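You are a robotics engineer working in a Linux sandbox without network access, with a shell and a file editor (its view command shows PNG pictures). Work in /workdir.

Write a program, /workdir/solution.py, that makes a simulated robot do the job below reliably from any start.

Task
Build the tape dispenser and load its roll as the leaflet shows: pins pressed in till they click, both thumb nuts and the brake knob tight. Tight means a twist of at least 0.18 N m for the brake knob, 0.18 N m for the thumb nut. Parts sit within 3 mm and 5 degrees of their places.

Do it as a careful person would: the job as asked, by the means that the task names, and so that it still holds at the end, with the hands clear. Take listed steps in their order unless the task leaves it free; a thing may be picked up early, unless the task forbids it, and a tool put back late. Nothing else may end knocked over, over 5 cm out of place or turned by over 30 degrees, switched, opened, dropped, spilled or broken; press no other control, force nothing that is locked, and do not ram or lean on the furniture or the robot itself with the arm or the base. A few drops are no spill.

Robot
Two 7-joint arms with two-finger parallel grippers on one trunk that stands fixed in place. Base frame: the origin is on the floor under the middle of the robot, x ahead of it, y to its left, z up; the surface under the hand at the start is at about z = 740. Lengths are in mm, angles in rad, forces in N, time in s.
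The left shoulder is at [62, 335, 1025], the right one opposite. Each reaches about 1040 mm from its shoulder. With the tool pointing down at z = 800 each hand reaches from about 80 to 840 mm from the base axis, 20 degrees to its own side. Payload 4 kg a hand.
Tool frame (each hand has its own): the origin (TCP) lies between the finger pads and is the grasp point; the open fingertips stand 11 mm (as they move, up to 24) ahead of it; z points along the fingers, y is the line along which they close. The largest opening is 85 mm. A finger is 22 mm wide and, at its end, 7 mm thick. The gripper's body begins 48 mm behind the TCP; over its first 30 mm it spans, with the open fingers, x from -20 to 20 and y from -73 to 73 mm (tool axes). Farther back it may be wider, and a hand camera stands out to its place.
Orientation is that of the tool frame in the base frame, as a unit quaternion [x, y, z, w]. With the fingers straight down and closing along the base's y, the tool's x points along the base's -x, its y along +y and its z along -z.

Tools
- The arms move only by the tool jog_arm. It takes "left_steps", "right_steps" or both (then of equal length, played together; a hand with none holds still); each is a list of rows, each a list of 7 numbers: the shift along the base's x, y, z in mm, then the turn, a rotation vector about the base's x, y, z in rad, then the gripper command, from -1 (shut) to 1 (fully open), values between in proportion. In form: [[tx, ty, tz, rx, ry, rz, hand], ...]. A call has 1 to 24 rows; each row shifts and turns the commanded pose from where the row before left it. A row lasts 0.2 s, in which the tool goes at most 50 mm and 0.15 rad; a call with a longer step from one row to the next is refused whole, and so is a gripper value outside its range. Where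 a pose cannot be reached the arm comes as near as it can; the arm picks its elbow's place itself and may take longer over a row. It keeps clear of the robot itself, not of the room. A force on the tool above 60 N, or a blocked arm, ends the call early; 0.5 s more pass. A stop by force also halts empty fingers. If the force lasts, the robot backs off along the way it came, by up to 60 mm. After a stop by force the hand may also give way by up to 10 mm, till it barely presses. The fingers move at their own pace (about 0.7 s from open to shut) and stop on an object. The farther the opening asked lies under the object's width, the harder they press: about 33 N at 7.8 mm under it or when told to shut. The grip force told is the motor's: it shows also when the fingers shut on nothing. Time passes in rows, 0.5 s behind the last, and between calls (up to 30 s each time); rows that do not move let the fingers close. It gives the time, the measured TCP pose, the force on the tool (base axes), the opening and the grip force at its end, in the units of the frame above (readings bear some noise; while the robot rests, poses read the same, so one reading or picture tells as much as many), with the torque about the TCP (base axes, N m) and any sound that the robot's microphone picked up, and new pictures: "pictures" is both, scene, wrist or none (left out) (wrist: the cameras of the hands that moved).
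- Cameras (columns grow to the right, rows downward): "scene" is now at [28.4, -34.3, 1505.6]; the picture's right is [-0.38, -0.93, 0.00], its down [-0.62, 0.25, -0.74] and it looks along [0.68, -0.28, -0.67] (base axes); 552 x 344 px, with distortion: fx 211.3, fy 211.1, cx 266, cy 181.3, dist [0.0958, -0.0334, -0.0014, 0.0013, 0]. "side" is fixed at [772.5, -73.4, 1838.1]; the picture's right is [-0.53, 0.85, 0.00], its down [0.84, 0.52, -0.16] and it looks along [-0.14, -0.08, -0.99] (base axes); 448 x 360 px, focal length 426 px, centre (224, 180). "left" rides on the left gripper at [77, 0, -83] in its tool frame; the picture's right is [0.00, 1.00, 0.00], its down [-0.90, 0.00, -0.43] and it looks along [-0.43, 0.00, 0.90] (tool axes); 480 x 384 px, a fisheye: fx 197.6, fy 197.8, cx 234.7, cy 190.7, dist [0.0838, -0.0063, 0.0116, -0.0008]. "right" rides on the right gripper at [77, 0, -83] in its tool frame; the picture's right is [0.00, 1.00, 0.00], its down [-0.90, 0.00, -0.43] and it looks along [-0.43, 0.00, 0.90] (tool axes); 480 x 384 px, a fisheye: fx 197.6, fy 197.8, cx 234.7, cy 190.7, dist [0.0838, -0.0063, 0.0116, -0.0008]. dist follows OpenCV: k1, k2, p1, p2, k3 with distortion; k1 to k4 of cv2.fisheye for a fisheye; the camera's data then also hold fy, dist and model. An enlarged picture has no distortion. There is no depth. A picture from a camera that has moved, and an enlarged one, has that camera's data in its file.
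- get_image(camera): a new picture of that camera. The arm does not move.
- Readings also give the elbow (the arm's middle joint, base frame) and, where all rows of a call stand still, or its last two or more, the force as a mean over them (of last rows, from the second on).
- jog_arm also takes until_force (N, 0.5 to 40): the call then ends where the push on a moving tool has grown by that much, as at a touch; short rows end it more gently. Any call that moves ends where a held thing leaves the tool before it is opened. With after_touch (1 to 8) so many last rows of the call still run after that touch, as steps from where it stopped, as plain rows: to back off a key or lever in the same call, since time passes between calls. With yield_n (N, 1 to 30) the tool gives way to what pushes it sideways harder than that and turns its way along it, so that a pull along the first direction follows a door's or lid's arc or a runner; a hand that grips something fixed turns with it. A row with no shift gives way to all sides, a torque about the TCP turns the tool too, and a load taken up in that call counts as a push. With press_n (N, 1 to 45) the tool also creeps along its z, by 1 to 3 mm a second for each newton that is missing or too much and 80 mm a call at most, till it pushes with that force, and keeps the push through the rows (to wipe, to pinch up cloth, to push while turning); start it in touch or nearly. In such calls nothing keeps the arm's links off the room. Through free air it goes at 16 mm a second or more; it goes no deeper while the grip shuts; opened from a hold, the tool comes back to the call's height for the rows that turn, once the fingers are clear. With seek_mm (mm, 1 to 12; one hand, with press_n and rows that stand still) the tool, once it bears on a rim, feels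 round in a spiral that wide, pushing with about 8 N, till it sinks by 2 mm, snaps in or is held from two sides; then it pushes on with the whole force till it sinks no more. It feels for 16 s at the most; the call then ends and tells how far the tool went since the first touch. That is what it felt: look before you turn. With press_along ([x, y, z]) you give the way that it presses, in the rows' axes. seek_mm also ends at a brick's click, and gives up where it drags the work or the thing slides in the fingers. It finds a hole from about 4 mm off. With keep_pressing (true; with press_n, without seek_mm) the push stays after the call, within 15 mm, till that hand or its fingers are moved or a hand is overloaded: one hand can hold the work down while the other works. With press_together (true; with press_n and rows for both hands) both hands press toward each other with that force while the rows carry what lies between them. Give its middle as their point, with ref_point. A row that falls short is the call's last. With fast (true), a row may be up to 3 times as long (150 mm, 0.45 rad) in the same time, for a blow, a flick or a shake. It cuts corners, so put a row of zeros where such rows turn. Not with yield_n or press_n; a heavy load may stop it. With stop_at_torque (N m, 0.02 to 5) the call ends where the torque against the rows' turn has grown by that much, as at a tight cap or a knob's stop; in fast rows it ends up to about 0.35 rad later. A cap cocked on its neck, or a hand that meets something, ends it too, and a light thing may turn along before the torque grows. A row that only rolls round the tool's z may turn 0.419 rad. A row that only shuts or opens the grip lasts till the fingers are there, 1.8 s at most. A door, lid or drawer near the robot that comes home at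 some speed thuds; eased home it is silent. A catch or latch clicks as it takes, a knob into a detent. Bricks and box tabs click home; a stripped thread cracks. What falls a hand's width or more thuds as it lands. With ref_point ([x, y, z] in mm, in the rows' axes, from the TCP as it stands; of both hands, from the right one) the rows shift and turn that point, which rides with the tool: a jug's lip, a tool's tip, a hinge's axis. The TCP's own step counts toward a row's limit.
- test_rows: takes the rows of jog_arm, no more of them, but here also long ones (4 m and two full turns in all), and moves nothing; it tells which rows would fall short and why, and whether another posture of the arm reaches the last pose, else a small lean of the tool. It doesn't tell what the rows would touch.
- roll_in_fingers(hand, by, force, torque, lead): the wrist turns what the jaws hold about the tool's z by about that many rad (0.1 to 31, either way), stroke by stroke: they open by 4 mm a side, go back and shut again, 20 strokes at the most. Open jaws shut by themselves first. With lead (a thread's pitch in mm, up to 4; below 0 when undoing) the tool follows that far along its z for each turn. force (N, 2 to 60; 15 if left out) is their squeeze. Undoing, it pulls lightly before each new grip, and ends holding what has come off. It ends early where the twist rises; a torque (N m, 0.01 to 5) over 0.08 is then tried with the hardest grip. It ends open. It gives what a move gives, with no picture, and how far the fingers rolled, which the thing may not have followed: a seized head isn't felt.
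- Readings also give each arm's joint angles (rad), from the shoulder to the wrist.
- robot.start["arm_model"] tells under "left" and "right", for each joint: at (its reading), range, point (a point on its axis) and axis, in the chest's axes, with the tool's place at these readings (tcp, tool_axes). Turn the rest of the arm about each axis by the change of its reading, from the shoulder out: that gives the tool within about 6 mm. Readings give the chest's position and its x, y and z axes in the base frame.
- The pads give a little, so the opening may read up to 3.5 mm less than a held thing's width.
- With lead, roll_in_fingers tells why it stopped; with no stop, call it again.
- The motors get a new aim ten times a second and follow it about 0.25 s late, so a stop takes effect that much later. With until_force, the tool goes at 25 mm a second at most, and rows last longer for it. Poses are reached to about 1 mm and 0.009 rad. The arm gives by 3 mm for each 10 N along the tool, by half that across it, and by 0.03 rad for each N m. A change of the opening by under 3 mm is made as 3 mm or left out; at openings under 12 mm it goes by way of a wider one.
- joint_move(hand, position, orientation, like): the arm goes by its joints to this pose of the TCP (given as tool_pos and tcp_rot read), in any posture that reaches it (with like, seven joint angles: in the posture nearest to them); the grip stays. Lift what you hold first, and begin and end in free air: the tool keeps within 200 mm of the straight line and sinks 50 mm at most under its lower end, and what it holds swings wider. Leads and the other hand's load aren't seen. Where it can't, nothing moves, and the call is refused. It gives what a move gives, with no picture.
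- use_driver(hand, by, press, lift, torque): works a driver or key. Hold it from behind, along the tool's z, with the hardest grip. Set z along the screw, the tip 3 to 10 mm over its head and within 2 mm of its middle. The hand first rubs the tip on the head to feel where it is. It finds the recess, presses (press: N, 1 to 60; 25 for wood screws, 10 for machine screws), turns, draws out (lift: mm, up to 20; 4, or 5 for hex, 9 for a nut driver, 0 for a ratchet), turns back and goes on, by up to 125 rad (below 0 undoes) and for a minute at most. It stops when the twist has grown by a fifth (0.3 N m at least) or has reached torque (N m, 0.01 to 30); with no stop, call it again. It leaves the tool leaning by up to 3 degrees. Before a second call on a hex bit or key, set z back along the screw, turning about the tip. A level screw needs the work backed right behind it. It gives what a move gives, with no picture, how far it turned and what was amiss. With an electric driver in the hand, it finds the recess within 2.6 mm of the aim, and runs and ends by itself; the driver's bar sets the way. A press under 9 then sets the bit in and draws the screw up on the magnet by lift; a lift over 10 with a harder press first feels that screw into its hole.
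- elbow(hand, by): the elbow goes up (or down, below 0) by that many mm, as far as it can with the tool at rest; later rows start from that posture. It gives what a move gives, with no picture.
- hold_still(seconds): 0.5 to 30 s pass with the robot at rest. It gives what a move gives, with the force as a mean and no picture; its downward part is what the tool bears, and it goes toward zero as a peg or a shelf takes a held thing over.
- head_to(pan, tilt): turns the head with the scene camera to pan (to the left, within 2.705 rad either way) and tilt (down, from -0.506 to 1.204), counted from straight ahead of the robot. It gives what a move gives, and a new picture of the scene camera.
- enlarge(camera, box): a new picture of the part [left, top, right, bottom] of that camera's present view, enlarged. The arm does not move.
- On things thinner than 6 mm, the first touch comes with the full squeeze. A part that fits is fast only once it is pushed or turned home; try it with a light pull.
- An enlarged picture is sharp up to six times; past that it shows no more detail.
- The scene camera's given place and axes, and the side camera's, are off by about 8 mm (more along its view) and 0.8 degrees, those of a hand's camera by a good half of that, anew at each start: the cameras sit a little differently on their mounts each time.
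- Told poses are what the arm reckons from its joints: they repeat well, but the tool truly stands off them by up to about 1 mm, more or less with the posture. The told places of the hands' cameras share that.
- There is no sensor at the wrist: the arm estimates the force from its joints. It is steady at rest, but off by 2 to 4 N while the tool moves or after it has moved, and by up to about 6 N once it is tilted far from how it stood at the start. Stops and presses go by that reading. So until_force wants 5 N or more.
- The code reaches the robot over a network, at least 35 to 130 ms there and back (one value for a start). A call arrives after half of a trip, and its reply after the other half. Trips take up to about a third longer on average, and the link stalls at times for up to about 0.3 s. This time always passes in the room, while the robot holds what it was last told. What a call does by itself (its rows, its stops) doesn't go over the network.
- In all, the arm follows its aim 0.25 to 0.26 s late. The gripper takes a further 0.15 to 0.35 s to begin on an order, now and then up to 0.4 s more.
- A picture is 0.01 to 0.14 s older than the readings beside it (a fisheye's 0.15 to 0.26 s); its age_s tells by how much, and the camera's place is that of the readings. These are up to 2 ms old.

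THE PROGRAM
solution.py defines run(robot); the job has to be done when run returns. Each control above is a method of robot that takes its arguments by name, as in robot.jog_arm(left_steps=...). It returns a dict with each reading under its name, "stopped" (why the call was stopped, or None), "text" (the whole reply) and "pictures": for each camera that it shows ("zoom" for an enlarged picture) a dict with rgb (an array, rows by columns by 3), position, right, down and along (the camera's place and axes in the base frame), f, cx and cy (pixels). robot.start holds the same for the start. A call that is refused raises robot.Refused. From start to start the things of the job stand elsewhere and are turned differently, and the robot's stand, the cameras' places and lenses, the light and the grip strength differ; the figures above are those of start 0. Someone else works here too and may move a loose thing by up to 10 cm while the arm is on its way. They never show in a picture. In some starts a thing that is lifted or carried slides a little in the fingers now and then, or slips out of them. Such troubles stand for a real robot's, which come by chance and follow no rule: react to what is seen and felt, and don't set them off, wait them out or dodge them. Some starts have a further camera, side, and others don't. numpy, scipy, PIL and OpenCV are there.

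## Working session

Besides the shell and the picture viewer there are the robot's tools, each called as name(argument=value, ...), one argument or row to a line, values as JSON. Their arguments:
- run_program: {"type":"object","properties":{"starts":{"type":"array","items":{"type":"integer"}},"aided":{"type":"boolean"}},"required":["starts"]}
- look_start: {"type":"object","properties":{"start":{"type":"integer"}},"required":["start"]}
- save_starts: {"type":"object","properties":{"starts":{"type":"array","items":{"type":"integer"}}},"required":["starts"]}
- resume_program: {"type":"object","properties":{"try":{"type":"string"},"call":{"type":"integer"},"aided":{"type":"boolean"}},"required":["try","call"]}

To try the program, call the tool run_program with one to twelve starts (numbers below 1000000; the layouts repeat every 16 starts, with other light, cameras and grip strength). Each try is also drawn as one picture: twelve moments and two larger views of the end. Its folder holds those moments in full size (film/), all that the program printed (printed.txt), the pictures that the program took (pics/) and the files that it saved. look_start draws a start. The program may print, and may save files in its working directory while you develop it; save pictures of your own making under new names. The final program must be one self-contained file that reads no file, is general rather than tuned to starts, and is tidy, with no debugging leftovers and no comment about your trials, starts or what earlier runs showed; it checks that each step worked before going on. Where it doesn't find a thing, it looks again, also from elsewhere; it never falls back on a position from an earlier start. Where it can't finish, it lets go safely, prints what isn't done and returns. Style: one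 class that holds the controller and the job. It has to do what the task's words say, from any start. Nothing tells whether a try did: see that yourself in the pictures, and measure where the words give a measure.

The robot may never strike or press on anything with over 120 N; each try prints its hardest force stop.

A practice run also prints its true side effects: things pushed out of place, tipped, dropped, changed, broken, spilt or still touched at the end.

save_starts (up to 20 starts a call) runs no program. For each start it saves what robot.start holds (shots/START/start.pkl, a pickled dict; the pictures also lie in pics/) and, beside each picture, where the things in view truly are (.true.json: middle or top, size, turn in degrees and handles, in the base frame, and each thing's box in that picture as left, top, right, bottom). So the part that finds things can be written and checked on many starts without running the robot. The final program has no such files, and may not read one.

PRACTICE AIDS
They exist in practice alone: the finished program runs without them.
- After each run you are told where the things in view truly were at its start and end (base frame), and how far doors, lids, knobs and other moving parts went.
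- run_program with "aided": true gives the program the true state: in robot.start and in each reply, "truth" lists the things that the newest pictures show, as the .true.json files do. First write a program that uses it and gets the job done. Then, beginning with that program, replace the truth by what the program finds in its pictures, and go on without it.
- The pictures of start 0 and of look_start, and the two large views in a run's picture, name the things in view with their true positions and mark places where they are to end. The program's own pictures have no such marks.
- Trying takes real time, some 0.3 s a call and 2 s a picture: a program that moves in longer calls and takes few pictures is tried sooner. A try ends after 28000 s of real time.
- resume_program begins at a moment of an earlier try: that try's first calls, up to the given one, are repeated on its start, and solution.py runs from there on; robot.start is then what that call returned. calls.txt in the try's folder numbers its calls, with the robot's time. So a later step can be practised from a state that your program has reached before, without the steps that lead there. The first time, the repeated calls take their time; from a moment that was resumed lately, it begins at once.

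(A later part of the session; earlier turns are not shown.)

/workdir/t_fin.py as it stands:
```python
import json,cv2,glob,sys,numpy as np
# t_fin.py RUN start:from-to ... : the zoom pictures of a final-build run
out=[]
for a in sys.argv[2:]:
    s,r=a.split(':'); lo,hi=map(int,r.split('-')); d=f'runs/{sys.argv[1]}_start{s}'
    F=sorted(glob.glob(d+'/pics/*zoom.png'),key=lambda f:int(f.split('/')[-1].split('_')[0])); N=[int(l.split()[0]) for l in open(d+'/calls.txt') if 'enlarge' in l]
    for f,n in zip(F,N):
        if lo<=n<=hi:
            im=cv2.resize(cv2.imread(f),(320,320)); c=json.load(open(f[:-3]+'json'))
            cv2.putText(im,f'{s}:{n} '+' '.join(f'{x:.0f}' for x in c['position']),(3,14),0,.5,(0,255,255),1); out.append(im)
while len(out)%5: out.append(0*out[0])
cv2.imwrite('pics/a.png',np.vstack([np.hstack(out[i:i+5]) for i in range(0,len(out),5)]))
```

run_program(
  starts=[208,209,210,211,212,214,215,217,219,220,221,222],
)

```text
start 208: the program ran to its end; ended at 1688 s after 636 calls; force stops 0; side effects: none; picture: runs/034_start208/film.png
truly, at the start (base frame, mm): brake washer middle [780.0, -345.0, 762.0], turned -90.0 degrees; roll hub middle [522.0, -160.0, 774.0], turned 92.0 degrees; new tape roll middle [604.0, -517.0, 776.0], turned 60.0 degrees; brake collar middle [809.0, -449.0, 758.0], turned -43.0 degrees; pressure roller middle [747.0, -216.0, 774.0], turned -94.0 degrees; guide roller middle [618.0, -10.0, 774.0], turned -161.0 degrees; tape wiper middle [560.0, 185.0, 777.0], turned -90.0 degrees; hand grip middle [640.0, 221.0, 778.0], turned -113.0 degrees; cheek plate middle [770.0, 239.0, 762.0], turned 174.0 degrees; brake knob middle [688.0, -329.0, 761.0], turned -105.0 degrees; axle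 pin middle [560.0, 55.0, 785.0], turned -90.0 degrees; thumb nut middle [730.0, -480.0, 759.0], turned -165.0 degrees; axle pin middle [560.0, 115.0, 785.0], turned -90.0 degrees; thumb nut middle [750.0, -420.0, 759.0], turned -112.0 degrees; side plate middle [650.0, -145.0, 790.0], turned -90.0 degrees; tape dispenser kit board middle [670.0, -145.0, 756.0], turned -90.0 degrees
truly, at the end (base frame, mm): brake washer middle [650.0, -195.0, 760.0], turned -74.0 degrees; roll hub middle [650.0, -196.0, 784.0], turned 91.0 degrees; new tape roll middle [650.0, -196.0, 789.0], turned 104.0 degrees; brake collar middle [650.0, -197.0, 812.0], turned -14.0 degrees; pressure roller middle [613.0, -66.0, 786.0], turned -61.0 degrees; guide roller middle [612.0, -113.0, 786.0], turned -177.0 degrees; tape wiper middle [650.0, -45.0, 783.0], turned -90.0 degrees; hand grip middle [687.0, -91.0, 784.0], turned -90.0 degrees; cheek plate middle [649.0, -86.0, 820.0], turned -90.0 degrees; brake knob middle [650.0, -196.0, 827.0], turned -116.0 degrees; axle pin middle [613.0, -114.0, 787.0], turned -106.0 degrees; thumb nut middle [687.0, -118.0, 822.0], turned -152.0 degrees; axle pin middle [613.0, -66.0, 787.0], turned -91.0 degrees; thumb nut middle [687.0, -64.0, 822.0], turned -94.0 degrees
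The tape wiper: it left the fingers.
The cheek plate: it left the fingers.
The cheek plate: it has moved.
The cheek plate: it is not where it was seen.
The dispenser is built and loaded.

start 209: the program ran to its end; ended at 1497 s after 534 calls; force stops 0; side effects: none; picture: runs/034_start209/film.png
truly, at the start (base frame, mm): brake washer middle [730.0, -245.0, 762.0], turned -90.0 degrees; roll hub middle [437.0, -50.0, 771.0], turned -168.0 degrees; new tape roll middle [524.0, -364.0, 776.0], turned 103.0 degrees; brake collar middle [658.0, -302.0, 758.0], turned 71.0 degrees; pressure roller middle [687.0, 65.0, 774.0], turned -90.0 degrees; guide roller middle [728.0, 216.0, 774.0], turned -42.0 degrees; tape wiper middle [510.0, 285.0, 777.0], turned -90.0 degrees; hand grip middle [404.0, 91.0, 752.0], turned -80.0 degrees; cheek plate middle [513.0, 385.0, 762.0], turned 88.0 degrees; brake knob middle [669.0, -198.0, 761.0], turned 174.0 degrees; axle pin middle [510.0, 155.0, 785.0], turned -90.0 degrees; thumb nut middle [568.0, -469.0, 759.0], turned -12.0 degrees; axle pin middle [510.0, 215.0, 785.0], turned -90.0 degrees; thumb nut middle [485.0, -257.0, 759.0], turned 89.0 degrees; side plate middle [600.0, -45.0, 790.0], turned -90.0 degrees; tape dispenser kit board middle [620.0, -45.0, 756.0], turned -90.0 degrees
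truly, at the end (base frame, mm): brake washer middle [600.0, -96.0, 760.0], turned -64.0 degrees; roll hub middle [600.0, -96.0, 784.0], turned -139.0 degrees; new tape roll middle [600.0, -96.0, 789.0], turned 131.0 degrees; brake collar middle [599.0, -96.0, 812.0], turned 100.0 degrees; pressure roller middle [563.0, 33.0, 786.0], turned -125.0 degrees; guide roller middle [562.0, -14.0, 786.0], turned -58.0 degrees; tape wiper middle [599.0, 54.0, 783.0], turned -90.0 degrees; hand grip middle [636.0, 8.0, 784.0], turned -90.0 degrees; cheek plate middle [599.0, 13.0, 820.0], turned -90.0 degrees; brake knob middle [600.0, -97.0, 827.0], turned -148.0 degrees; axle pin middle [562.0, -14.0, 787.0], turned -106.0 degrees; thumb nut middle [636.0, -19.0, 822.0], turned 19.0 degrees; axle pin middle [562.0, 34.0, 787.0], turned -105.0 degrees; thumb nut middle [636.0, 35.0, 822.0], turned 92.0 degrees
The dispenser is built and loaded.

start 210: the program ran to its end; ended at 1746 s after 638 calls; force stops 0; side effects: none; picture: runs/034_start210/film.png
truly, at the start (base frame, mm): brake washer middle [730.0, -145.0, 762.0], turned -90.0 degrees; roll hub middle [504.0, -137.0, 774.0], turned -109.0 degrees; new tape roll middle [558.0, -318.0, 776.0], turned -134.0 degrees; brake collar middle [735.0, -358.0, 758.0], turned 84.0 degrees; pressure roller middle [689.0, 86.0, 774.0], turned -107.0 degrees; guide roller middle [514.0, 157.0, 774.0], turned 62.0 degrees; tape wiper middle [510.0, 385.0, 777.0], turned -90.0 degrees; hand grip middle [759.0, 401.0, 778.0], turned -19.0 degrees; cheek plate middle [602.0, 407.0, 762.0], turned 75.0 degrees; brake knob middle [732.0, -18.0, 761.0], turned 75.0 degrees; axle pin middle [510.0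, 255.0, 785.0], turned -90.0 degrees; thumb nut middle [662.0, -272.0, 759.0], turned -34.0 degrees; axle pin middle [510.0, 315.0, 785.0], turned -90.0 degrees; thumb nut middle [770.0, -269.0, 759.0], turned -56.0 degrees; side plate middle [600.0, 55.0, 790.0], turned -90.0 degrees; tape dispenser kit board middle [620.0, 55.0, 756.0], turned -90.0 degrees
truly, at the end (base frame, mm): brake washer middle [600.0, 3.0, 760.0], turned -60.0 degrees; roll hub middle [599.0, 3.0, 784.0], turned -109.0 degrees; new tape roll middle [599.0, 3.0, 789.0], turned -105.0 degrees; brake collar middle [599.0, 3.0, 812.0], turned 113.0 degrees; pressure roller middle [563.0, 133.0, 786.0], turned -137.0 degrees; guide roller middle [562.0, 86.0, 786.0], turned 46.0 degrees; tape wiper middle [600.0, 154.0, 783.0], turned -90.0 degrees; hand grip middle [637.0, 108.0, 784.0], turned -90.0 degrees; cheek plate middle [599.0, 112.0, 820.0], turned -91.0 degrees; brake knob middle [600.0, 3.0, 827.0], turned 72.0 degrees; axle pin middle [562.0, 85.0, 787.0], turned -106.0 degrees; thumb nut middle [637.0, 135.0, 822.0], turned 27.0 degrees; axle pin middle [563.0, 133.0, 787.0], turned -107.0 degrees; thumb nut middle [636.0, 81.0, 822.0], turned -40.0 degrees
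The tape wiper: it left the fingers.
The roll hub: it left the fingers.
The dispenser is built and loaded.

start 211: the program ran to its end; ended at 1497 s after 533 calls; force stops 0; side effects: none; picture: runs/034_start211/film.png
truly, at the start (base frame, mm): brake washer middle [730.0, -295.0, 762.0], turned -90.0 degrees; roll hub middle [762.0, -522.0, 774.0], turned -93.0 degrees; new tape roll middle [481.0, -472.0, 776.0], turned -45.0 degrees; brake collar middle [506.0, -370.0, 758.0], turned 153.0 degrees; pressure roller middle [625.0, 90.0, 774.0], turned -105.0 degrees; guide roller middle [663.0, 133.0, 774.0], turned 61.0 degrees; tape wiper middle [510.0, 235.0, 777.0], turned -90.0 degrees; hand grip middle [732.0, 255.0, 778.0], turned -134.0 degrees; cheek plate middle [459.0, -47.0, 762.0], turned 55.0 degrees; brake knob middle [670.0, -264.0, 761.0], turned -112.0 degrees; axle pin middle [510.0, 105.0, 785.0], turned -90.0 degrees; thumb nut middle [687.0, -425.0, 759.0], turned 83.0 degrees; axle pin middle [510.0, 165.0, 785.0], turned -90.0 degrees; thumb nut middle [666.0, -477.0, 759.0], turned 156.0 degrees; side plate middle [600.0, -95.0, 790.0], turned -90.0 degrees; tape dispenser kit board middle [620.0, -95.0, 756.0], turned -90.0 degrees
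truly, at the end (base frame, mm): brake washer middle [600.0, -148.0, 760.0], turned -75.0 degrees; roll hub middle [600.0, -146.0, 784.0], turned -63.0 degrees; new tape roll middle [600.0, -146.0, 789.0], turned 0.0 degrees; brake collar middle [600.0, -146.0, 812.0], turned 167.0 degrees; pressure roller middle [563.0, -17.0, 786.0], turned -120.0 degrees; guide roller middle [563.0, -64.0, 786.0], turned 31.0 degrees; tape wiper middle [600.0, 5.0, 783.0], turned -90.0 degrees; hand grip middle [636.0, -41.0, 784.0], turned 90.0 degrees; cheek plate middle [599.0, -38.0, 820.0], turned -90.0 degrees; brake knob middle [600.0, -147.0, 827.0], turned -117.0 degrees; axle pin middle [562.0, -65.0, 787.0], turned -105.0 degrees; thumb nut middle [636.0, -69.0, 822.0], turned 115.0 degrees; axle pin middle [563.0, -17.0, 787.0], turned -105.0 degrees; thumb nut middle [637.0, -15.0, 822.0], turned 170.0 degrees
The thumb nut: it has moved.
The thumb nut: it is not where it was seen.
The dispenser is built and loaded.

start 212: the program ran to its end; ended at 1838 s after 706 calls; force stops 0; side effects: none; picture: runs/034_start212/film.png
truly, at the start (base frame, mm): brake washer middle [780.0, -295.0, 762.0], turned -90.0 degrees; roll hub middle [536.0, -335.0, 774.0], turned -177.0 degrees; new tape roll middle [494.0, -159.0, 774.0], turned -59.0 degrees; brake collar middle [637.0, -417.0, 758.0], turned -175.0 degrees; pressure roller middle [652.0, 120.0, 774.0], turned -151.0 degrees; guide roller middle [537.0, 135.0, 774.0], turned 13.0 degrees; tape wiper middle [560.0, 235.0, 777.0], turned -90.0 degrees; hand grip middle [539.0, 305.0, 778.0], turned 129.0 degrees; cheek plate middle [755.0, 135.0, 762.0], turned -90.0 degrees;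 brake knob middle [756.0, -11.0, 761.0], turned 98.0 degrees; axle pin middle [560.0, 105.0, 785.0], turned -90.0 degrees; thumb nut middle [810.0, -515.0, 759.0], turned -178.0 degrees; axle pin middle [560.0, 165.0, 785.0], turned -90.0 degrees; thumb nut middle [679.0, -407.0, 759.0], turned -107.0 degrees; side plate middle [650.0, -95.0, 790.0], turned -90.0 degrees; tape dispenser kit board middle [670.0, -95.0, 756.0], turned -90.0 degrees
truly, at the end (base frame, mm): brake washer middle [650.0, -147.0, 760.0], turned -74.0 degrees; roll hub middle [650.0, -146.0, 784.0], turned -162.0 degrees; new tape roll middle [650.0, -147.0, 789.0], turned -42.0 degrees; brake collar middle [649.0, -147.0, 812.0], turned -146.0 degrees; pressure roller middle [613.0, -17.0, 786.0], turned -168.0 degrees; guide roller middle [612.0, -65.0, 786.0], turned 33.0 degrees; tape wiper middle [650.0, 5.0, 783.0], turned -91.0 degrees; hand grip middle [686.0, -41.0, 784.0], turned 90.0 degrees; cheek plate middle [648.0, -37.0, 820.0], turned -91.0 degrees; brake knob middle [650.0, -147.0, 827.0], turned 77.0 degrees; axle pin middle [612.0, -64.0, 787.0], turned -50.0 degrees; thumb nut middle [686.0, -69.0, 822.0], turned -150.0 degrees; axle pin middle [613.0, -16.0, 787.0], turned -93.0 degrees; thumb nut middle [687.0, -15.0, 822.0], turned -89.0 degrees
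The guide roller: it did not go on.
The guide roller: it did not go on.
The pressure roller: it has moved.
The pressure roller: it is not where it was seen.
The dispenser is built and loaded.

start 214: the program ran to its end; ended at 1611 s after 593 calls; force stops 0; side effects: none; picture: runs/034_start214/film.png
truly, at the start (base frame, mm): brake washer middle [730.0, -145.0, 762.0], turned -90.0 degrees; roll hub middle [444.0, -58.0, 772.0], turned -153.0 degrees; new tape roll middle [653.0, -383.0, 775.0], turned -85.0 degrees; brake collar middle [725.0, -232.0, 758.0], turned 77.0 degrees; pressure roller middle [667.0, 221.0, 774.0], turned 149.0 degrees; guide roller middle [432.0, 444.0, 750.0], turned 93.0 degrees; tape wiper middle [510.0, 385.0, 777.0], turned -90.0 degrees; hand grip middle [439.0, 156.0, 775.0], turned -35.0 degrees; cheek plate middle [606.0, 426.0, 762.0], turned 66.0 degrees; brake knob middle [731.0, -51.0, 761.0], turned 134.0 degrees; axle pin middle [510.0, 255.0, 785.0], turned -90.0 degrees; thumb nut middle [556.0, -368.0, 759.0], turned -120.0 degrees; axle pin middle [510.0, 315.0, 785.0], turned -90.0 degrees; thumb nut middle [550.0, -300.0, 759.0], turned 98.0 degrees; side plate middle [600.0, 55.0, 790.0], turned -90.0 degrees; tape dispenser kit board middle [620.0, 55.0, 756.0], turned -90.0 degrees
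truly, at the end (base frame, mm): brake washer middle [600.0, 3.0, 760.0], turned -60.0 degrees; roll hub middle [600.0, 3.0, 784.0], turned -129.0 degrees; new tape roll middle [600.0, 3.0, 789.0], turned 34.0 degrees; brake collar middle [600.0, 4.0, 812.0], turned 91.0 degrees; pressure roller middle [562.0, 133.0, 786.0], turned 119.0 degrees; guide roller middle [561.0, 86.0, 786.0], turned -5.0 degrees; tape wiper middle [598.0, 155.0, 783.0], turned -90.0 degrees; hand grip middle [636.0, 108.0, 784.0], turned -90.0 degrees; cheek plate middle [598.0, 113.0, 820.0], turned -90.0 degrees; brake knob middle [600.0, 4.0, 827.0], turned 132.0 degrees; axle pin middle [562.0, 85.0, 787.0], turned -100.0 degrees; thumb nut middle [636.0, 82.0, 822.0], turned -105.0 degrees; axle pin middle [561.0, 133.0, 787.0], turned -105.0 degrees; thumb nut middle [635.0, 136.0, 822.0], turned 125.0 degrees
The dispenser is built and loaded.

start 215: the program ran to its end; ended at 1517 s after 531 calls; force stops 0; side effects: none; picture: runs/034_start215/film.png
truly, at the start (base frame, mm): brake washer middle [730.0, -245.0, 762.0], turned -90.0 degrees; roll hub middle [571.0, -243.0, 774.0], turned 109.0 degrees; new tape roll middle [501.0, -383.0, 776.0], turned 81.0 degrees; brake collar middle [466.0, -173.0, 758.0], turned -46.0 degrees; pressure roller middle [717.0, -50.0, 774.0], turned -131.0 degrees; guide roller middle [495.0, 183.0, 774.0], turned 101.0 degrees; tape wiper middle [510.0, 285.0, 777.0], turned -90.0 degrees; hand grip middle [445.0, 68.0, 776.0], turned 158.0 degrees; cheek plate middle [648.0, 307.0, 762.0], turned 119.0 degrees; brake knob middle [662.0, -265.0, 761.0], turned 103.0 degrees; axle pin middle [510.0, 155.0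, 785.0], turned -90.0 degrees; thumb nut middle [439.0, -269.0, 752.0], turned -73.0 degrees; axle pin middle [510.0, 215.0, 785.0], turned -90.0 degrees; thumb nut middle [682.0, -431.0, 759.0], turned 138.0 degrees; side plate middle [600.0, -45.0, 790.0], turned -90.0 degrees; tape dispenser kit board middle [620.0, -45.0, 756.0], turned -90.0 degrees
truly, at the end (base frame, mm): brake washer middle [600.0, -96.0, 760.0], turned -61.0 degrees; roll hub middle [600.0, -96.0, 784.0], turned 123.0 degrees; new tape roll middle [600.0, -96.0, 789.0], turned 109.0 degrees; brake collar middle [600.0, -96.0, 812.0], turned -32.0 degrees; pressure roller middle [563.0, 33.0, 786.0], turned -132.0 degrees; guide roller middle [562.0, -14.0, 786.0], turned 102.0 degrees; tape wiper middle [601.0, 54.0, 783.0], turned -90.0 degrees; hand grip middle [637.0, 8.0, 784.0], turned 89.0 degrees; cheek plate middle [599.0, 13.0, 820.0], turned -90.0 degrees; brake knob middle [600.0, -96.0, 827.0], turned 116.0 degrees; axle pin middle [562.0, -14.0, 787.0], turned -90.0 degrees; thumb nut middle [637.0, 35.0, 822.0], turned 22.0 degrees; axle pin middle [563.0, 34.0, 787.0], turned -136.0 degrees; thumb nut middle [636.0, -19.0, 822.0], turned 172.0 degrees
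The dispenser is built and loaded.

start 217: the program ran to its end; ended at 1696 s after 614 calls; force stops 0; side effects: none; picture: runs/034_start217/film.png
truly, at the start (base frame, mm): brake washer middle [730.0, -245.0, 762.0], turned -90.0 degrees; roll hub middle [513.0, -236.0, 774.0], turned 10.0 degrees; new tape roll middle [477.0, -398.0, 776.0], turned -7.0 degrees; brake collar middle [569.0, -328.0, 758.0], turned -164.0 degrees; pressure roller middle [748.0, -47.0, 774.0], turned 4.0 degrees; guide roller middle [766.0, 225.0, 774.0], turned -159.0 degrees; tape wiper middle [510.0, 285.0, 777.0], turned -90.0 degrees; hand grip middle [593.0, 409.0, 773.0], turned 142.0 degrees; cheek plate middle [675.0, 211.0, 762.0], turned 89.0 degrees; brake knob middle [605.0, -196.0, 761.0], turned 28.0 degrees; axle pin middle [510.0, 155.0, 785.0], turned -90.0 degrees; thumb nut middle [769.0, -487.0, 751.0], turned -155.0 degrees; axle pin middle [510.0, 215.0, 785.0], turned -90.0 degrees; thumb nut middle [683.0, -459.0, 759.0], turned -134.0 degrees; side plate middle [600.0, -45.0, 790.0], turned -90.0 degrees; tape dispenser kit board middle [620.0, -45.0, 756.0], turned -90.0 degrees
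truly, at the end (base frame, mm): brake washer middle [600.0, -97.0, 760.0], turned -61.0 degrees; roll hub middle [600.0, -97.0, 784.0], turned 24.0 degrees; new tape roll middle [599.0, -97.0, 789.0], turned 23.0 degrees; brake collar middle [600.0, -97.0, 812.0], turned -135.0 degrees; pressure roller middle [563.0, 33.0, 786.0], turned -61.0 degrees; guide roller middle [562.0, -15.0, 786.0], turned 171.0 degrees; tape wiper middle [600.0, 54.0, 783.0], turned -90.0 degrees; hand grip middle [637.0, 7.0, 784.0], turned 90.0 degrees; cheek plate middle [600.0, 12.0, 820.0], turned -90.0 degrees; brake knob middle [600.0, -97.0, 827.0], turned -13.0 degrees; axle pin middle [562.0, -15.0, 787.0], turned -106.0 degrees; thumb nut middle [636.0, -19.0, 822.0], turned -82.0 degrees; axle pin middle [563.0, 33.0, 787.0], turned -105.0 degrees; thumb nut middle [637.0, 35.0, 822.0], turned -87.0 degrees
The pressure roller: it left the fingers.
The pressure roller: it has moved.
The pressure roller: it is not where it was seen.
The hand grip: it left the fingers.
The dispenser is built and loaded.

start 219: the program ran to its end; ended at 1821 s after 682 calls; force stops 0; side effects: none; picture: runs/034_start219/film.png
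truly, at the start (base frame, mm): brake washer middle [780.0, -245.0, 762.0], turned -90.0 degrees; roll hub middle [515.0, -140.0, 774.0], turned 27.0 degrees; new tape roll middle [826.0, -356.0, 776.0], turned -24.0 degrees; brake collar middle [669.0, -385.0, 758.0], turned 66.0 degrees; pressure roller middle [786.0, -63.0, 774.0], turned -178.0 degrees; guide roller middle [815.0, 292.0, 774.0], turned 107.0 degrees; tape wiper middle [560.0, 285.0, 777.0], turned -90.0 degrees; hand grip middle [610.0, 405.0, 774.0], turned -118.0 degrees; cheek plate middle [766.0, 400.0, 760.0], turned -154.0 degrees; brake knob middle [765.0, -172.0, 761.0], turned 97.0 degrees; axle pin middle [560.0, 155.0, 785.0], turned -90.0 degrees; thumb nut middle [466.0, -332.0, 747.0], turned 153.0 degrees; axle pin middle [560.0, 215.0, 785.0], turned -90.0 degrees; thumb nut middle [737.0, -474.0, 759.0], turned 85.0 degrees; side plate middle [650.0, -45.0, 790.0], turned -90.0 degrees; tape dispenser kit board middle [670.0, -45.0, 756.0], turned -90.0 degrees
truly, at the end (base frame, mm): brake washer middle [650.0, -97.0, 760.0], turned -77.0 degrees; roll hub middle [649.0, -97.0, 784.0], turned 28.0 degrees; new tape roll middle [650.0, -97.0, 789.0], turned -9.0 degrees; brake collar middle [650.0, -97.0, 812.0], turned 81.0 degrees; pressure roller middle [612.0, 32.0, 786.0], turned -176.0 degrees; guide roller middle [612.0, -15.0, 786.0], turned 48.0 degrees; tape wiper middle [648.0, 54.0, 783.0], turned -90.0 degrees; hand grip middle [686.0, 8.0, 784.0], turned 89.0 degrees; cheek plate middle [648.0, 11.0, 820.0], turned -89.0 degrees; brake knob middle [649.0, -97.0, 827.0], turned 77.0 degrees; axle pin middle [612.0, -15.0, 787.0], turned -105.0 degrees;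 thumb nut middle [686.0, 35.0, 822.0], turned 154.0 degrees; axle pin middle [612.0, 33.0, 787.0], turned -105.0 degrees; thumb nut middle [686.0, -19.0, 822.0], turned 116.0 degrees
The cheek plate: it left the fingers.
The cheek plate: it left the fingers.
The thumb nut: the fingers met something.
The thumb nut: the fingers met something.
The thumb nut: the fingers met something.
The thumb nut: the fingers met something.
The dispenser is built and loaded.

start 220: the program ran to its end; ended at 1787 s after 645 calls; force stops 0; side effects: none; picture: runs/034_start220/film.png
truly, at the start (base frame, mm): brake washer middle [730.0, -195.0, 762.0], turned -90.0 degrees; roll hub middle [484.0, -183.0, 774.0], turned -177.0 degrees; new tape roll middle [599.0, -333.0, 776.0], turned -53.0 degrees; brake collar middle [553.0, -438.0, 751.0], turned -2.0 degrees; pressure roller middle [722.0, 9.0, 774.0], turned -42.0 degrees; guide roller middle [485.0, 163.0, 774.0], turned 146.0 degrees; tape wiper middle [510.0, 335.0, 777.0], turned -90.0 degrees; hand grip middle [622.0, 460.0, 773.0], turned 129.0 degrees; cheek plate middle [664.0, 308.0, 762.0], turned 68.0 degrees; brake knob middle [708.0, -78.0, 761.0], turned 153.0 degrees; axle pin middle [510.0, 205.0, 785.0], turned -90.0 degrees; thumb nut middle [469.0, -376.0, 759.0], turned 174.0 degrees; axle pin middle [510.0, 265.0, 785.0], turned -90.0 degrees; thumb nut middle [447.0, -263.0, 752.0], turned -29.0 degrees; side plate middle [600.0, 5.0, 790.0], turned -90.0 degrees; tape dispenser kit board middle [620.0, 5.0, 756.0], turned -90.0 degrees
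truly, at the end (base frame, mm): brake washer middle [600.0, -47.0, 760.0], turned -75.0 degrees; roll hub middle [599.0, -47.0, 784.0], turned -167.0 degrees; new tape roll middle [600.0, -47.0, 789.0], turned -23.0 degrees; brake collar middle [599.0, -47.0, 812.0], turned 152.0 degrees; pressure roller middle [562.0, 83.0, 786.0], turned -13.0 degrees; guide roller middle [562.0, 35.0, 786.0], turned 161.0 degrees; tape wiper middle [600.0, 104.0, 783.0], turned -90.0 degrees; hand grip middle [636.0, 57.0, 784.0], turned 90.0 degrees; cheek plate middle [598.0, 62.0, 820.0], turned -90.0 degrees; brake knob middle [600.0, -47.0, 827.0], turned 149.0 degrees; axle pin middle [562.0, 35.0, 787.0], turned -105.0 degrees; thumb nut middle [636.0, 85.0, 822.0], turned -172.0 degrees; axle pin middle [562.0, 83.0, 787.0], turned -45.0 degrees; thumb nut middle [636.0, 31.0, 822.0], turned -55.0 degrees
The axle pin: it left the fingers.
The axle pin: it left the fingers.
The guide roller: it left the fingers.
The dispenser is built and loaded.

start 221: the program ran to its end; ended at 1408 s after 503 calls; force stops 0; side effects: none; picture: runs/034_start221/film.png
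truly, at the start (base frame, mm): brake washer middle [730.0, -245.0, 762.0], turned -90.0 degrees; roll hub middle [439.0, -153.0, 771.0], turned 123.0 degrees; new tape roll middle [544.0, -446.0, 776.0], turned 28.0 degrees; brake collar middle [713.0, -446.0, 758.0], turned -12.0 degrees; pressure roller middle [722.0, 52.0, 774.0], turned -155.0 degrees; guide roller middle [550.0, 125.0, 774.0], turned 107.0 degrees; tape wiper middle [510.0, 285.0, 777.0], turned -90.0 degrees; hand grip middle [618.0, 431.0, 752.0], turned -173.0 degrees; cheek plate middle [692.0, 182.0, 762.0], turned 28.0 degrees; brake knob middle [662.0, -205.0, 761.0], turned -80.0 degrees; axle pin middle [510.0, 155.0, 785.0], turned -90.0 degrees; thumb nut middle [678.0, -401.0, 759.0], turned -147.0 degrees; axle pin middle [510.0, 215.0, 785.0], turned -90.0 degrees; thumb nut middle [725.0, -311.0, 759.0], turned -29.0 degrees; side plate middle [600.0, -45.0, 790.0], turned -90.0 degrees; tape dispenser kit board middle [620.0, -45.0, 756.0], turned -90.0 degrees
truly, at the end (base frame, mm): brake washer middle [600.0, -97.0, 760.0], turned -57.0 degrees; roll hub middle [600.0, -97.0, 784.0], turned 153.0 degrees; new tape roll middle [600.0, -97.0, 789.0], turned 58.0 degrees; brake collar middle [600.0, -98.0, 812.0], turned 34.0 degrees; pressure roller middle [563.0, 32.0, 786.0], turned -156.0 degrees; guide roller middle [563.0, -15.0, 786.0], turned 106.0 degrees; tape wiper middle [600.0, 54.0, 783.0], turned -90.0 degrees; hand grip middle [637.0, 7.0, 784.0], turned 90.0 degrees; cheek plate middle [599.0, 12.0, 820.0], turned -90.0 degrees; brake knob middle [600.0, -97.0, 827.0], turned -68.0 degrees; axle pin middle [562.0, -15.0, 787.0], turned -90.0 degrees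; thumb nut middle [636.0, -19.0, 822.0], turned -134.0 degrees; axle pin middle [563.0, 33.0, 787.0], turned -106.0 degrees; thumb nut middle [637.0, 35.0, 822.0], turned -9.0 degrees
The dispenser is built and loaded.

start 222: the program ran to its end; ended at 1493 s after 533 calls; force stops 0; side effects: none; picture: runs/034_start222/film.png
truly, at the start (base frame, mm): brake washer middle [730.0, -295.0, 762.0], turned -90.0 degrees; roll hub middle [464.0, -124.0, 774.0], turned -106.0 degrees; new tape roll middle [626.0, -544.0, 773.0], turned -25.0 degrees; brake collar middle [756.0, -493.0, 758.0], turned 116.0 degrees; pressure roller middle [666.0, 49.0, 774.0], turned 28.0 degrees; guide roller middle [482.0, 309.0, 774.0], turned 147.0 degrees; tape wiper middle [510.0, 235.0, 777.0], turned -90.0 degrees; hand grip middle [650.0, 309.0, 778.0], turned 44.0 degrees; cheek plate middle [711.0, 177.0, 762.0], turned 169.0 degrees; brake knob middle [697.0, -23.0, 761.0], turned 33.0 degrees; axle pin middle [510.0, 105.0, 785.0], turned -90.0 degrees; thumb nut middle [566.0, -445.0, 759.0], turned -174.0 degrees; axle pin middle [510.0, 165.0, 785.0], turned -90.0 degrees; thumb nut middle [628.0, -355.0, 759.0], turned 59.0 degrees; side plate middle [600.0, -95.0, 790.0], turned -90.0 degrees; tape dispenser kit board middle [620.0, -95.0, 756.0], turned -90.0 degrees
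truly, at the end (base frame, mm): brake washer middle [601.0, -147.0, 760.0], turned -75.0 degrees; roll hub middle [600.0, -146.0, 784.0], turned -122.0 degrees; new tape roll middle [600.0, -147.0, 789.0], turned 80.0 degrees; brake collar middle [600.0, -147.0, 812.0], turned 146.0 degrees; pressure roller middle [563.0, -16.0, 786.0], turned 12.0 degrees; guide roller middle [562.0, -65.0, 786.0], turned 102.0 degrees; tape wiper middle [601.0, 5.0, 783.0], turned -90.0 degrees; hand grip middle [637.0, -43.0, 784.0], turned -90.0 degrees; cheek plate middle [599.0, -37.0, 820.0], turned -90.0 degrees; brake knob middle [600.0, -147.0, 827.0], turned 7.0 degrees; axle pin middle [562.0, -64.0, 787.0], turned -109.0 degrees; thumb nut middle [636.0, -69.0, 822.0], turned -139.0 degrees; axle pin middle [563.0, -16.0, 787.0], turned -90.0 degrees; thumb nut middle [637.0, -15.0, 822.0], turned 80.0 degrees
The thumb nut: it has moved.
The thumb nut: it is not where it was seen.
The dispenser is built and loaded.
```

```bash
cd /workdir && cmp solution.py final_C.py && echo same && ls runs/034_start212 && head -5 runs/034_start212/calls.txt | cut -c1-250; grep -n roll_in runs/034_start212/calls.txt | cut -c1-250 | head -20; for d in runs/034_*; do echo $d $(grep -c "left the fingers" $d/printed.txt) slips, $(grep -c -i -E "snap|click" $d/calls.txt) clicks, $(grep -c "roll_in" $d/calls.txt) rolls; done
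```

```text
same
calls.txt
film
film.png
pics
printed.txt
solution.py
1 7.8 s joint_move
2 15.9 s joint_move
3 18.8 s jog_arm
4 19.6 s jog_arm
5 19.7 s enlarge
455:455 855.8 s roll_in_fingers
457:457 918.8 s roll_in_fingers
459:459 980.9 s roll_in_fingers
461:461 1022.8 s roll_in_fingers
513:513 1145.0 s roll_in_fingers
515:515 1196.8 s roll_in_fingers
517:517 1258.5 s roll_in_fingers
519:519 1310.1 s roll_in_fingers
696:696 1652.5 s roll_in_fingers
698:698 1715.4 s roll_in_fingers
700:700 1778.9 s roll_in_fingers
702:702 1832.5 s roll_in_fingers
runs/034_start208 2 slips, 0 clicks, 12 rolls
runs/034_start209 0 slips, 0 clicks, 12 rolls
runs/034_start210 2 slips, 0 clicks, 12 rolls
runs/034_start211 0 slips, 0 clicks, 12 rolls
runs/034_start212 0 slips, 0 clicks, 12 rolls
runs/034_start214 0 slips, 0 clicks, 12 rolls
runs/034_start215 0 slips, 0 clicks, 12 rolls
runs/034_start217 2 slips, 0 clicks, 12 rolls
runs/034_start219 2 slips, 0 clicks, 12 rolls
runs/034_start220 3 slips, 0 clicks, 12 rolls
runs/034_start221 0 slips, 0 clicks, 12 rolls
runs/034_start222 0 slips, 0 clicks, 12 rolls
```

View /workdir/runs/034_start212/film.png

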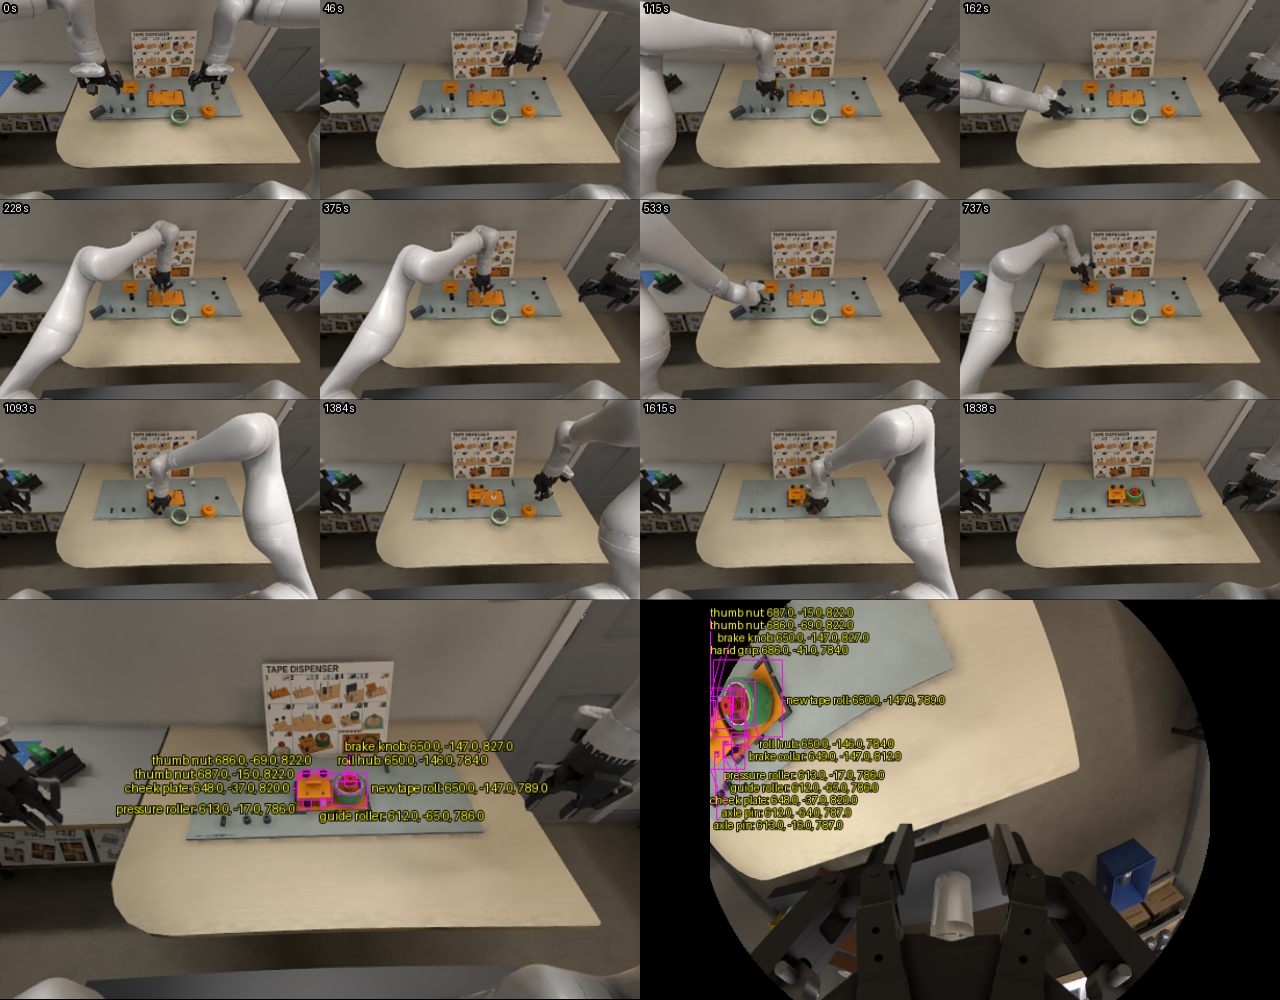

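View /workdir/runs/034_start219/film.png

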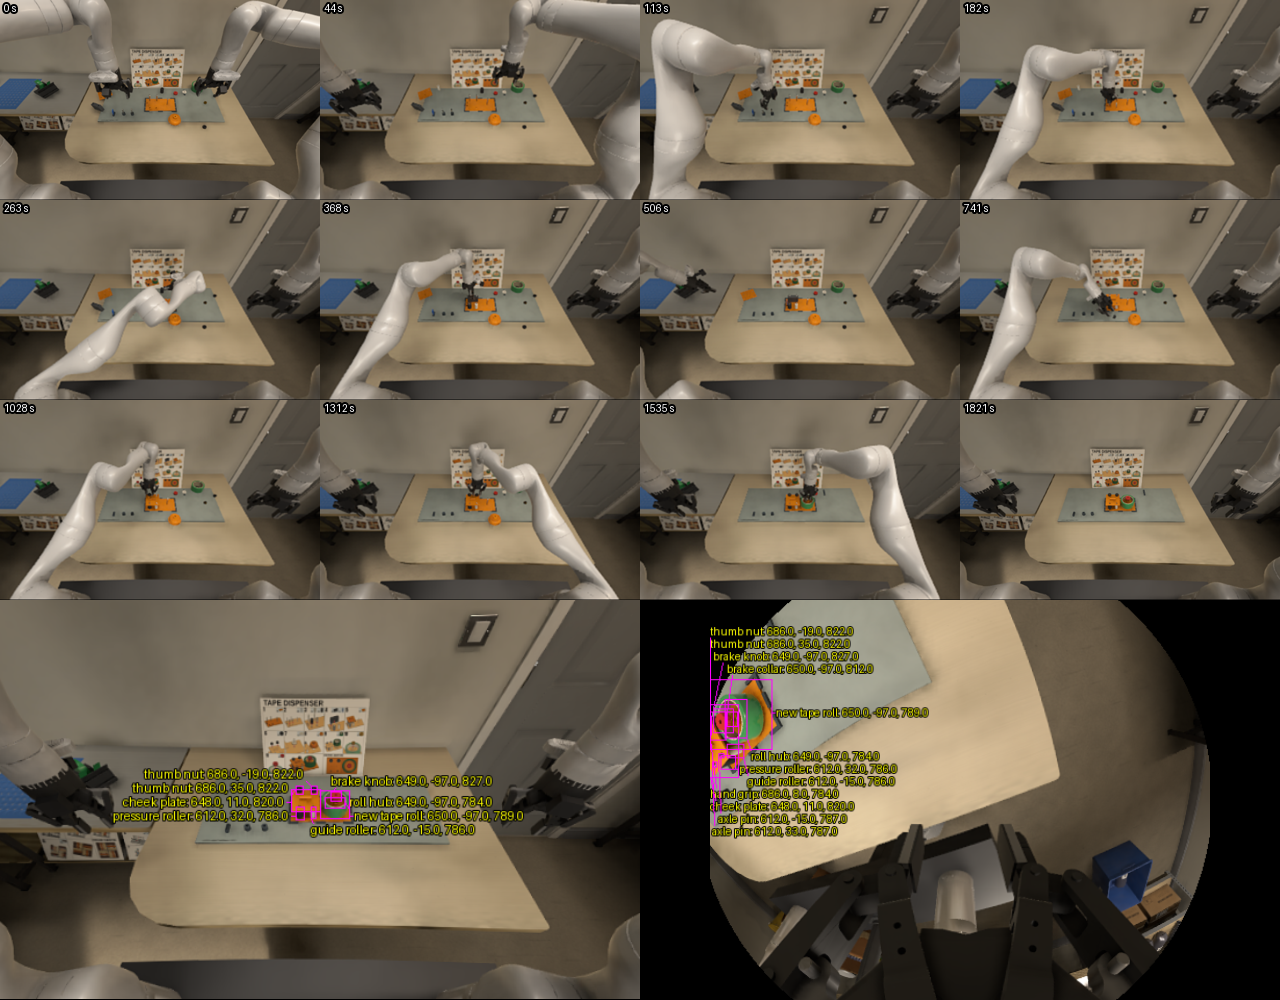

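```bash
cd /workdir && awk '$2>200 && $2<480 && /enlarge/{printf "%s@%s ",$1,$2}' runs/034_start212/calls.txt; echo; awk '$2>700 && $2<960 && /enlarge/{printf "%s@%s ",$1,$2}' runs/034_start219/calls.txt; echo; A=$(awk '$2>215{print $1; exit}' runs/034_start212/calls.txt); B=$(awk '$2>720{print $1; exit}' runs/034_start219/calls.txt); python t_fin.py 034 212:$A-$((A+50)) 219:$B-$((B+75))
```

```text
124@204.1 127@210.3 130@215.8 139@228.6 140@230.2 146@237.0 151@259.3 152@261.1 158@267.9 163@290.3 164@292.1 170@298.9 176@324.3 185@338.1 188@342.1 191@355.6 200@367.1 201@368.8 207@375.8 212@398.1 213@399.9 219@406.6 224@428.9 225@430.6 231@437.4 237@462.7 246@476.2 
381@708.6 387@722.3 390@726.6 393@741.8 399@756.6 402@760.9 406@778.2 412@792.4 415@796.7 418@811.5 427@825.2 435@842.5 438@846.2 441@853.8 450@865.5 451@866.8 
```

View /workdir/pics/a.png

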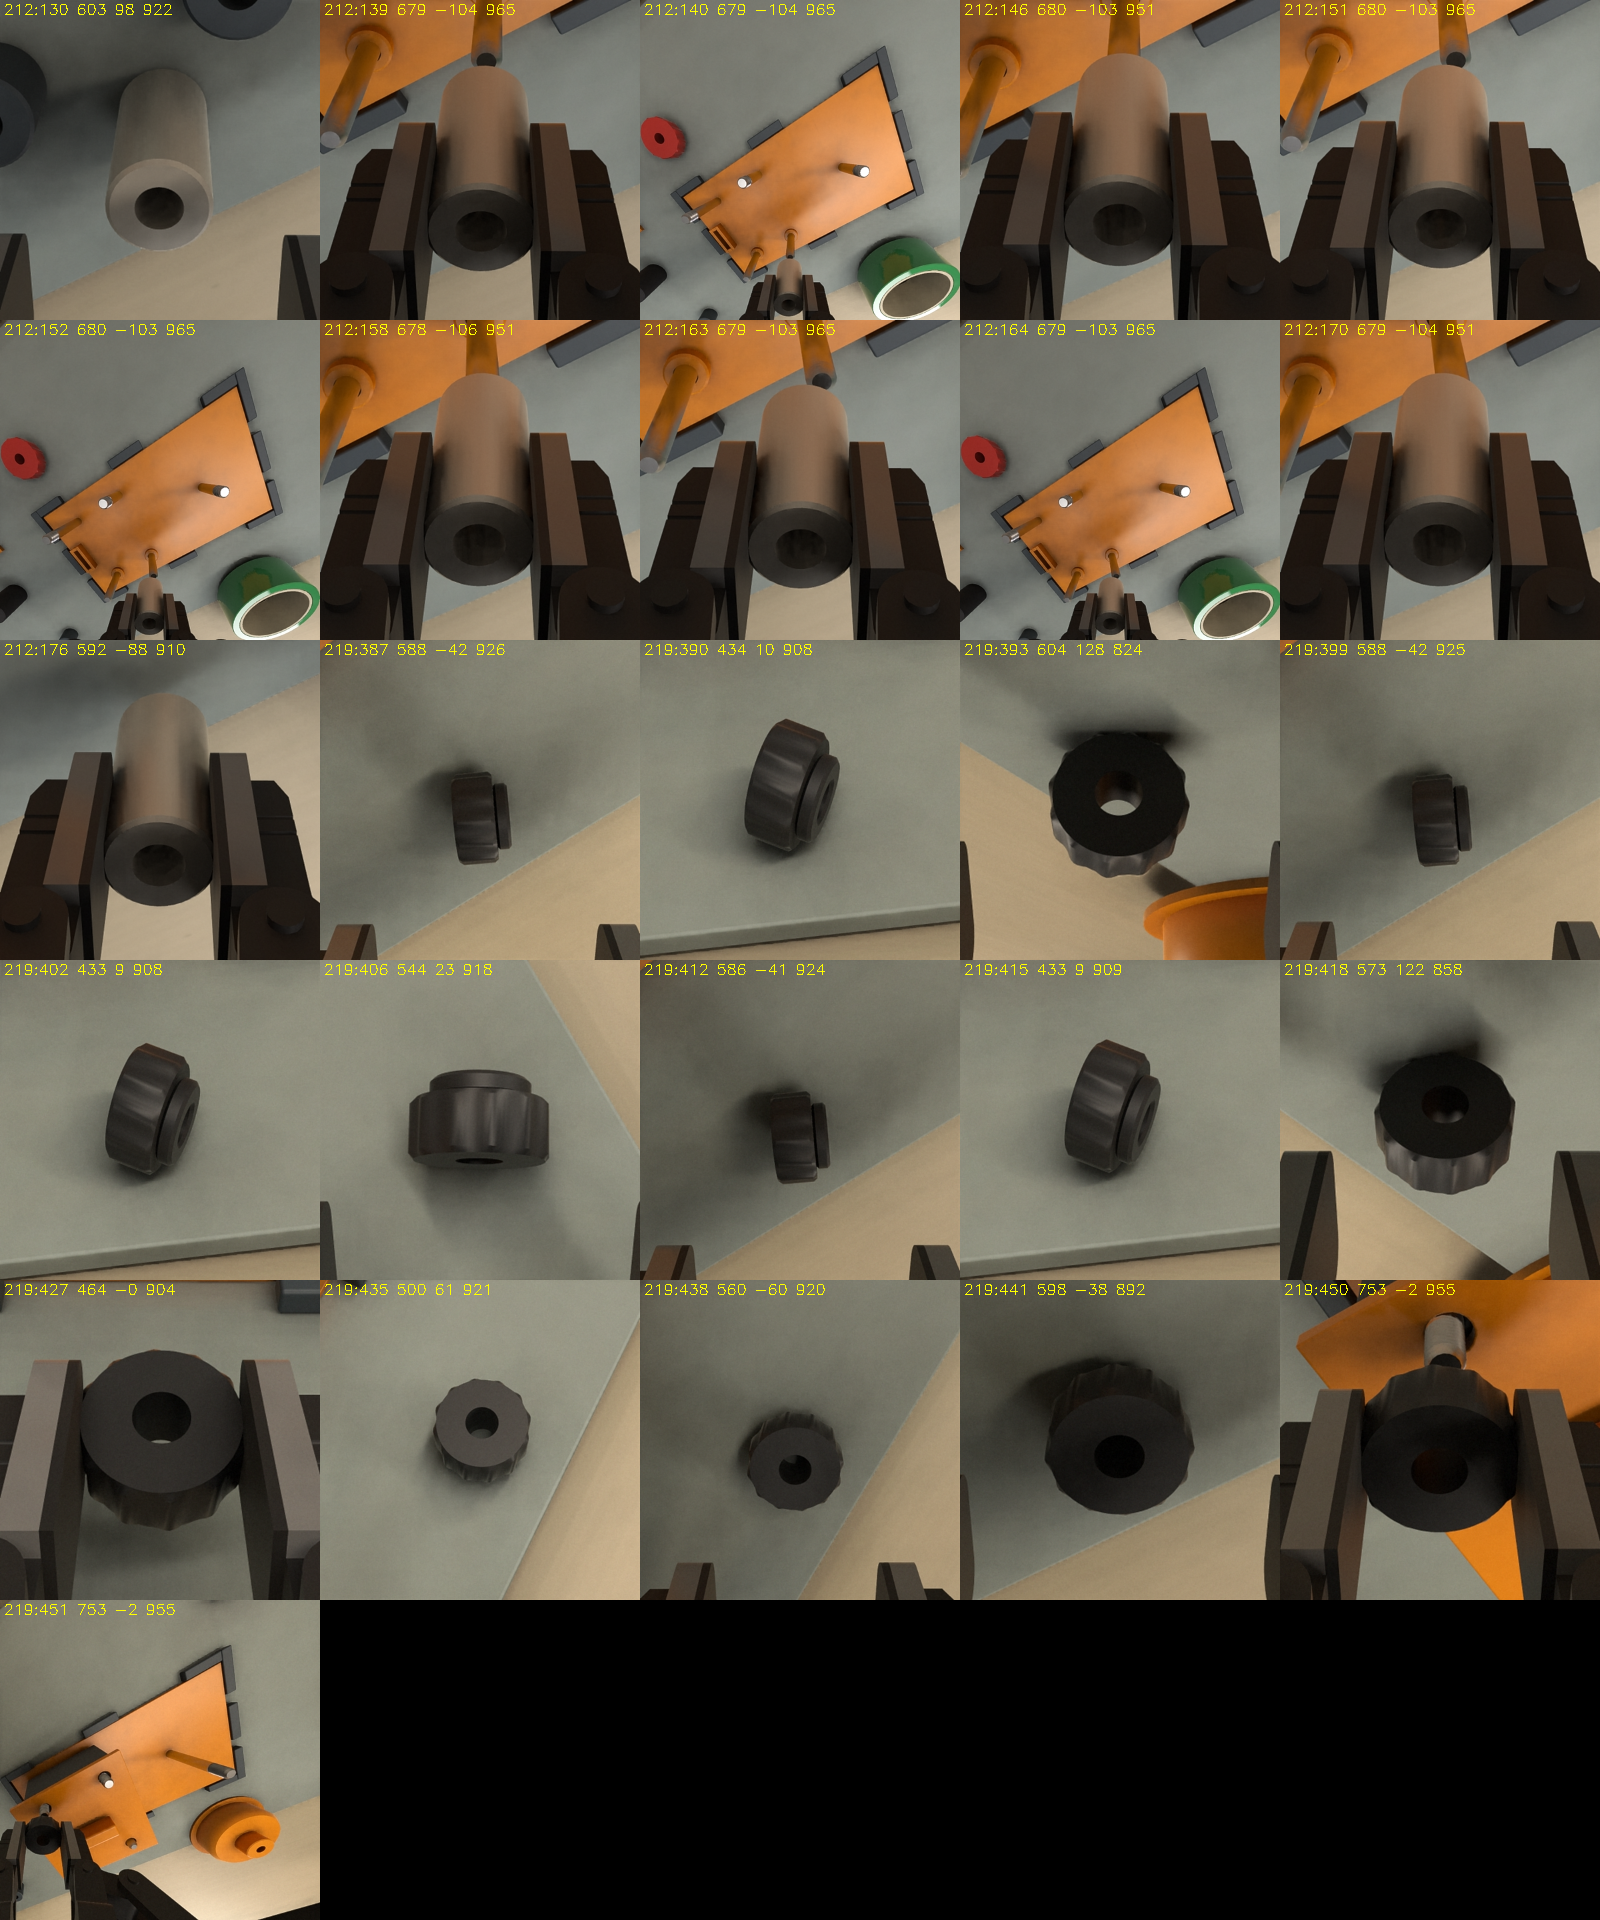

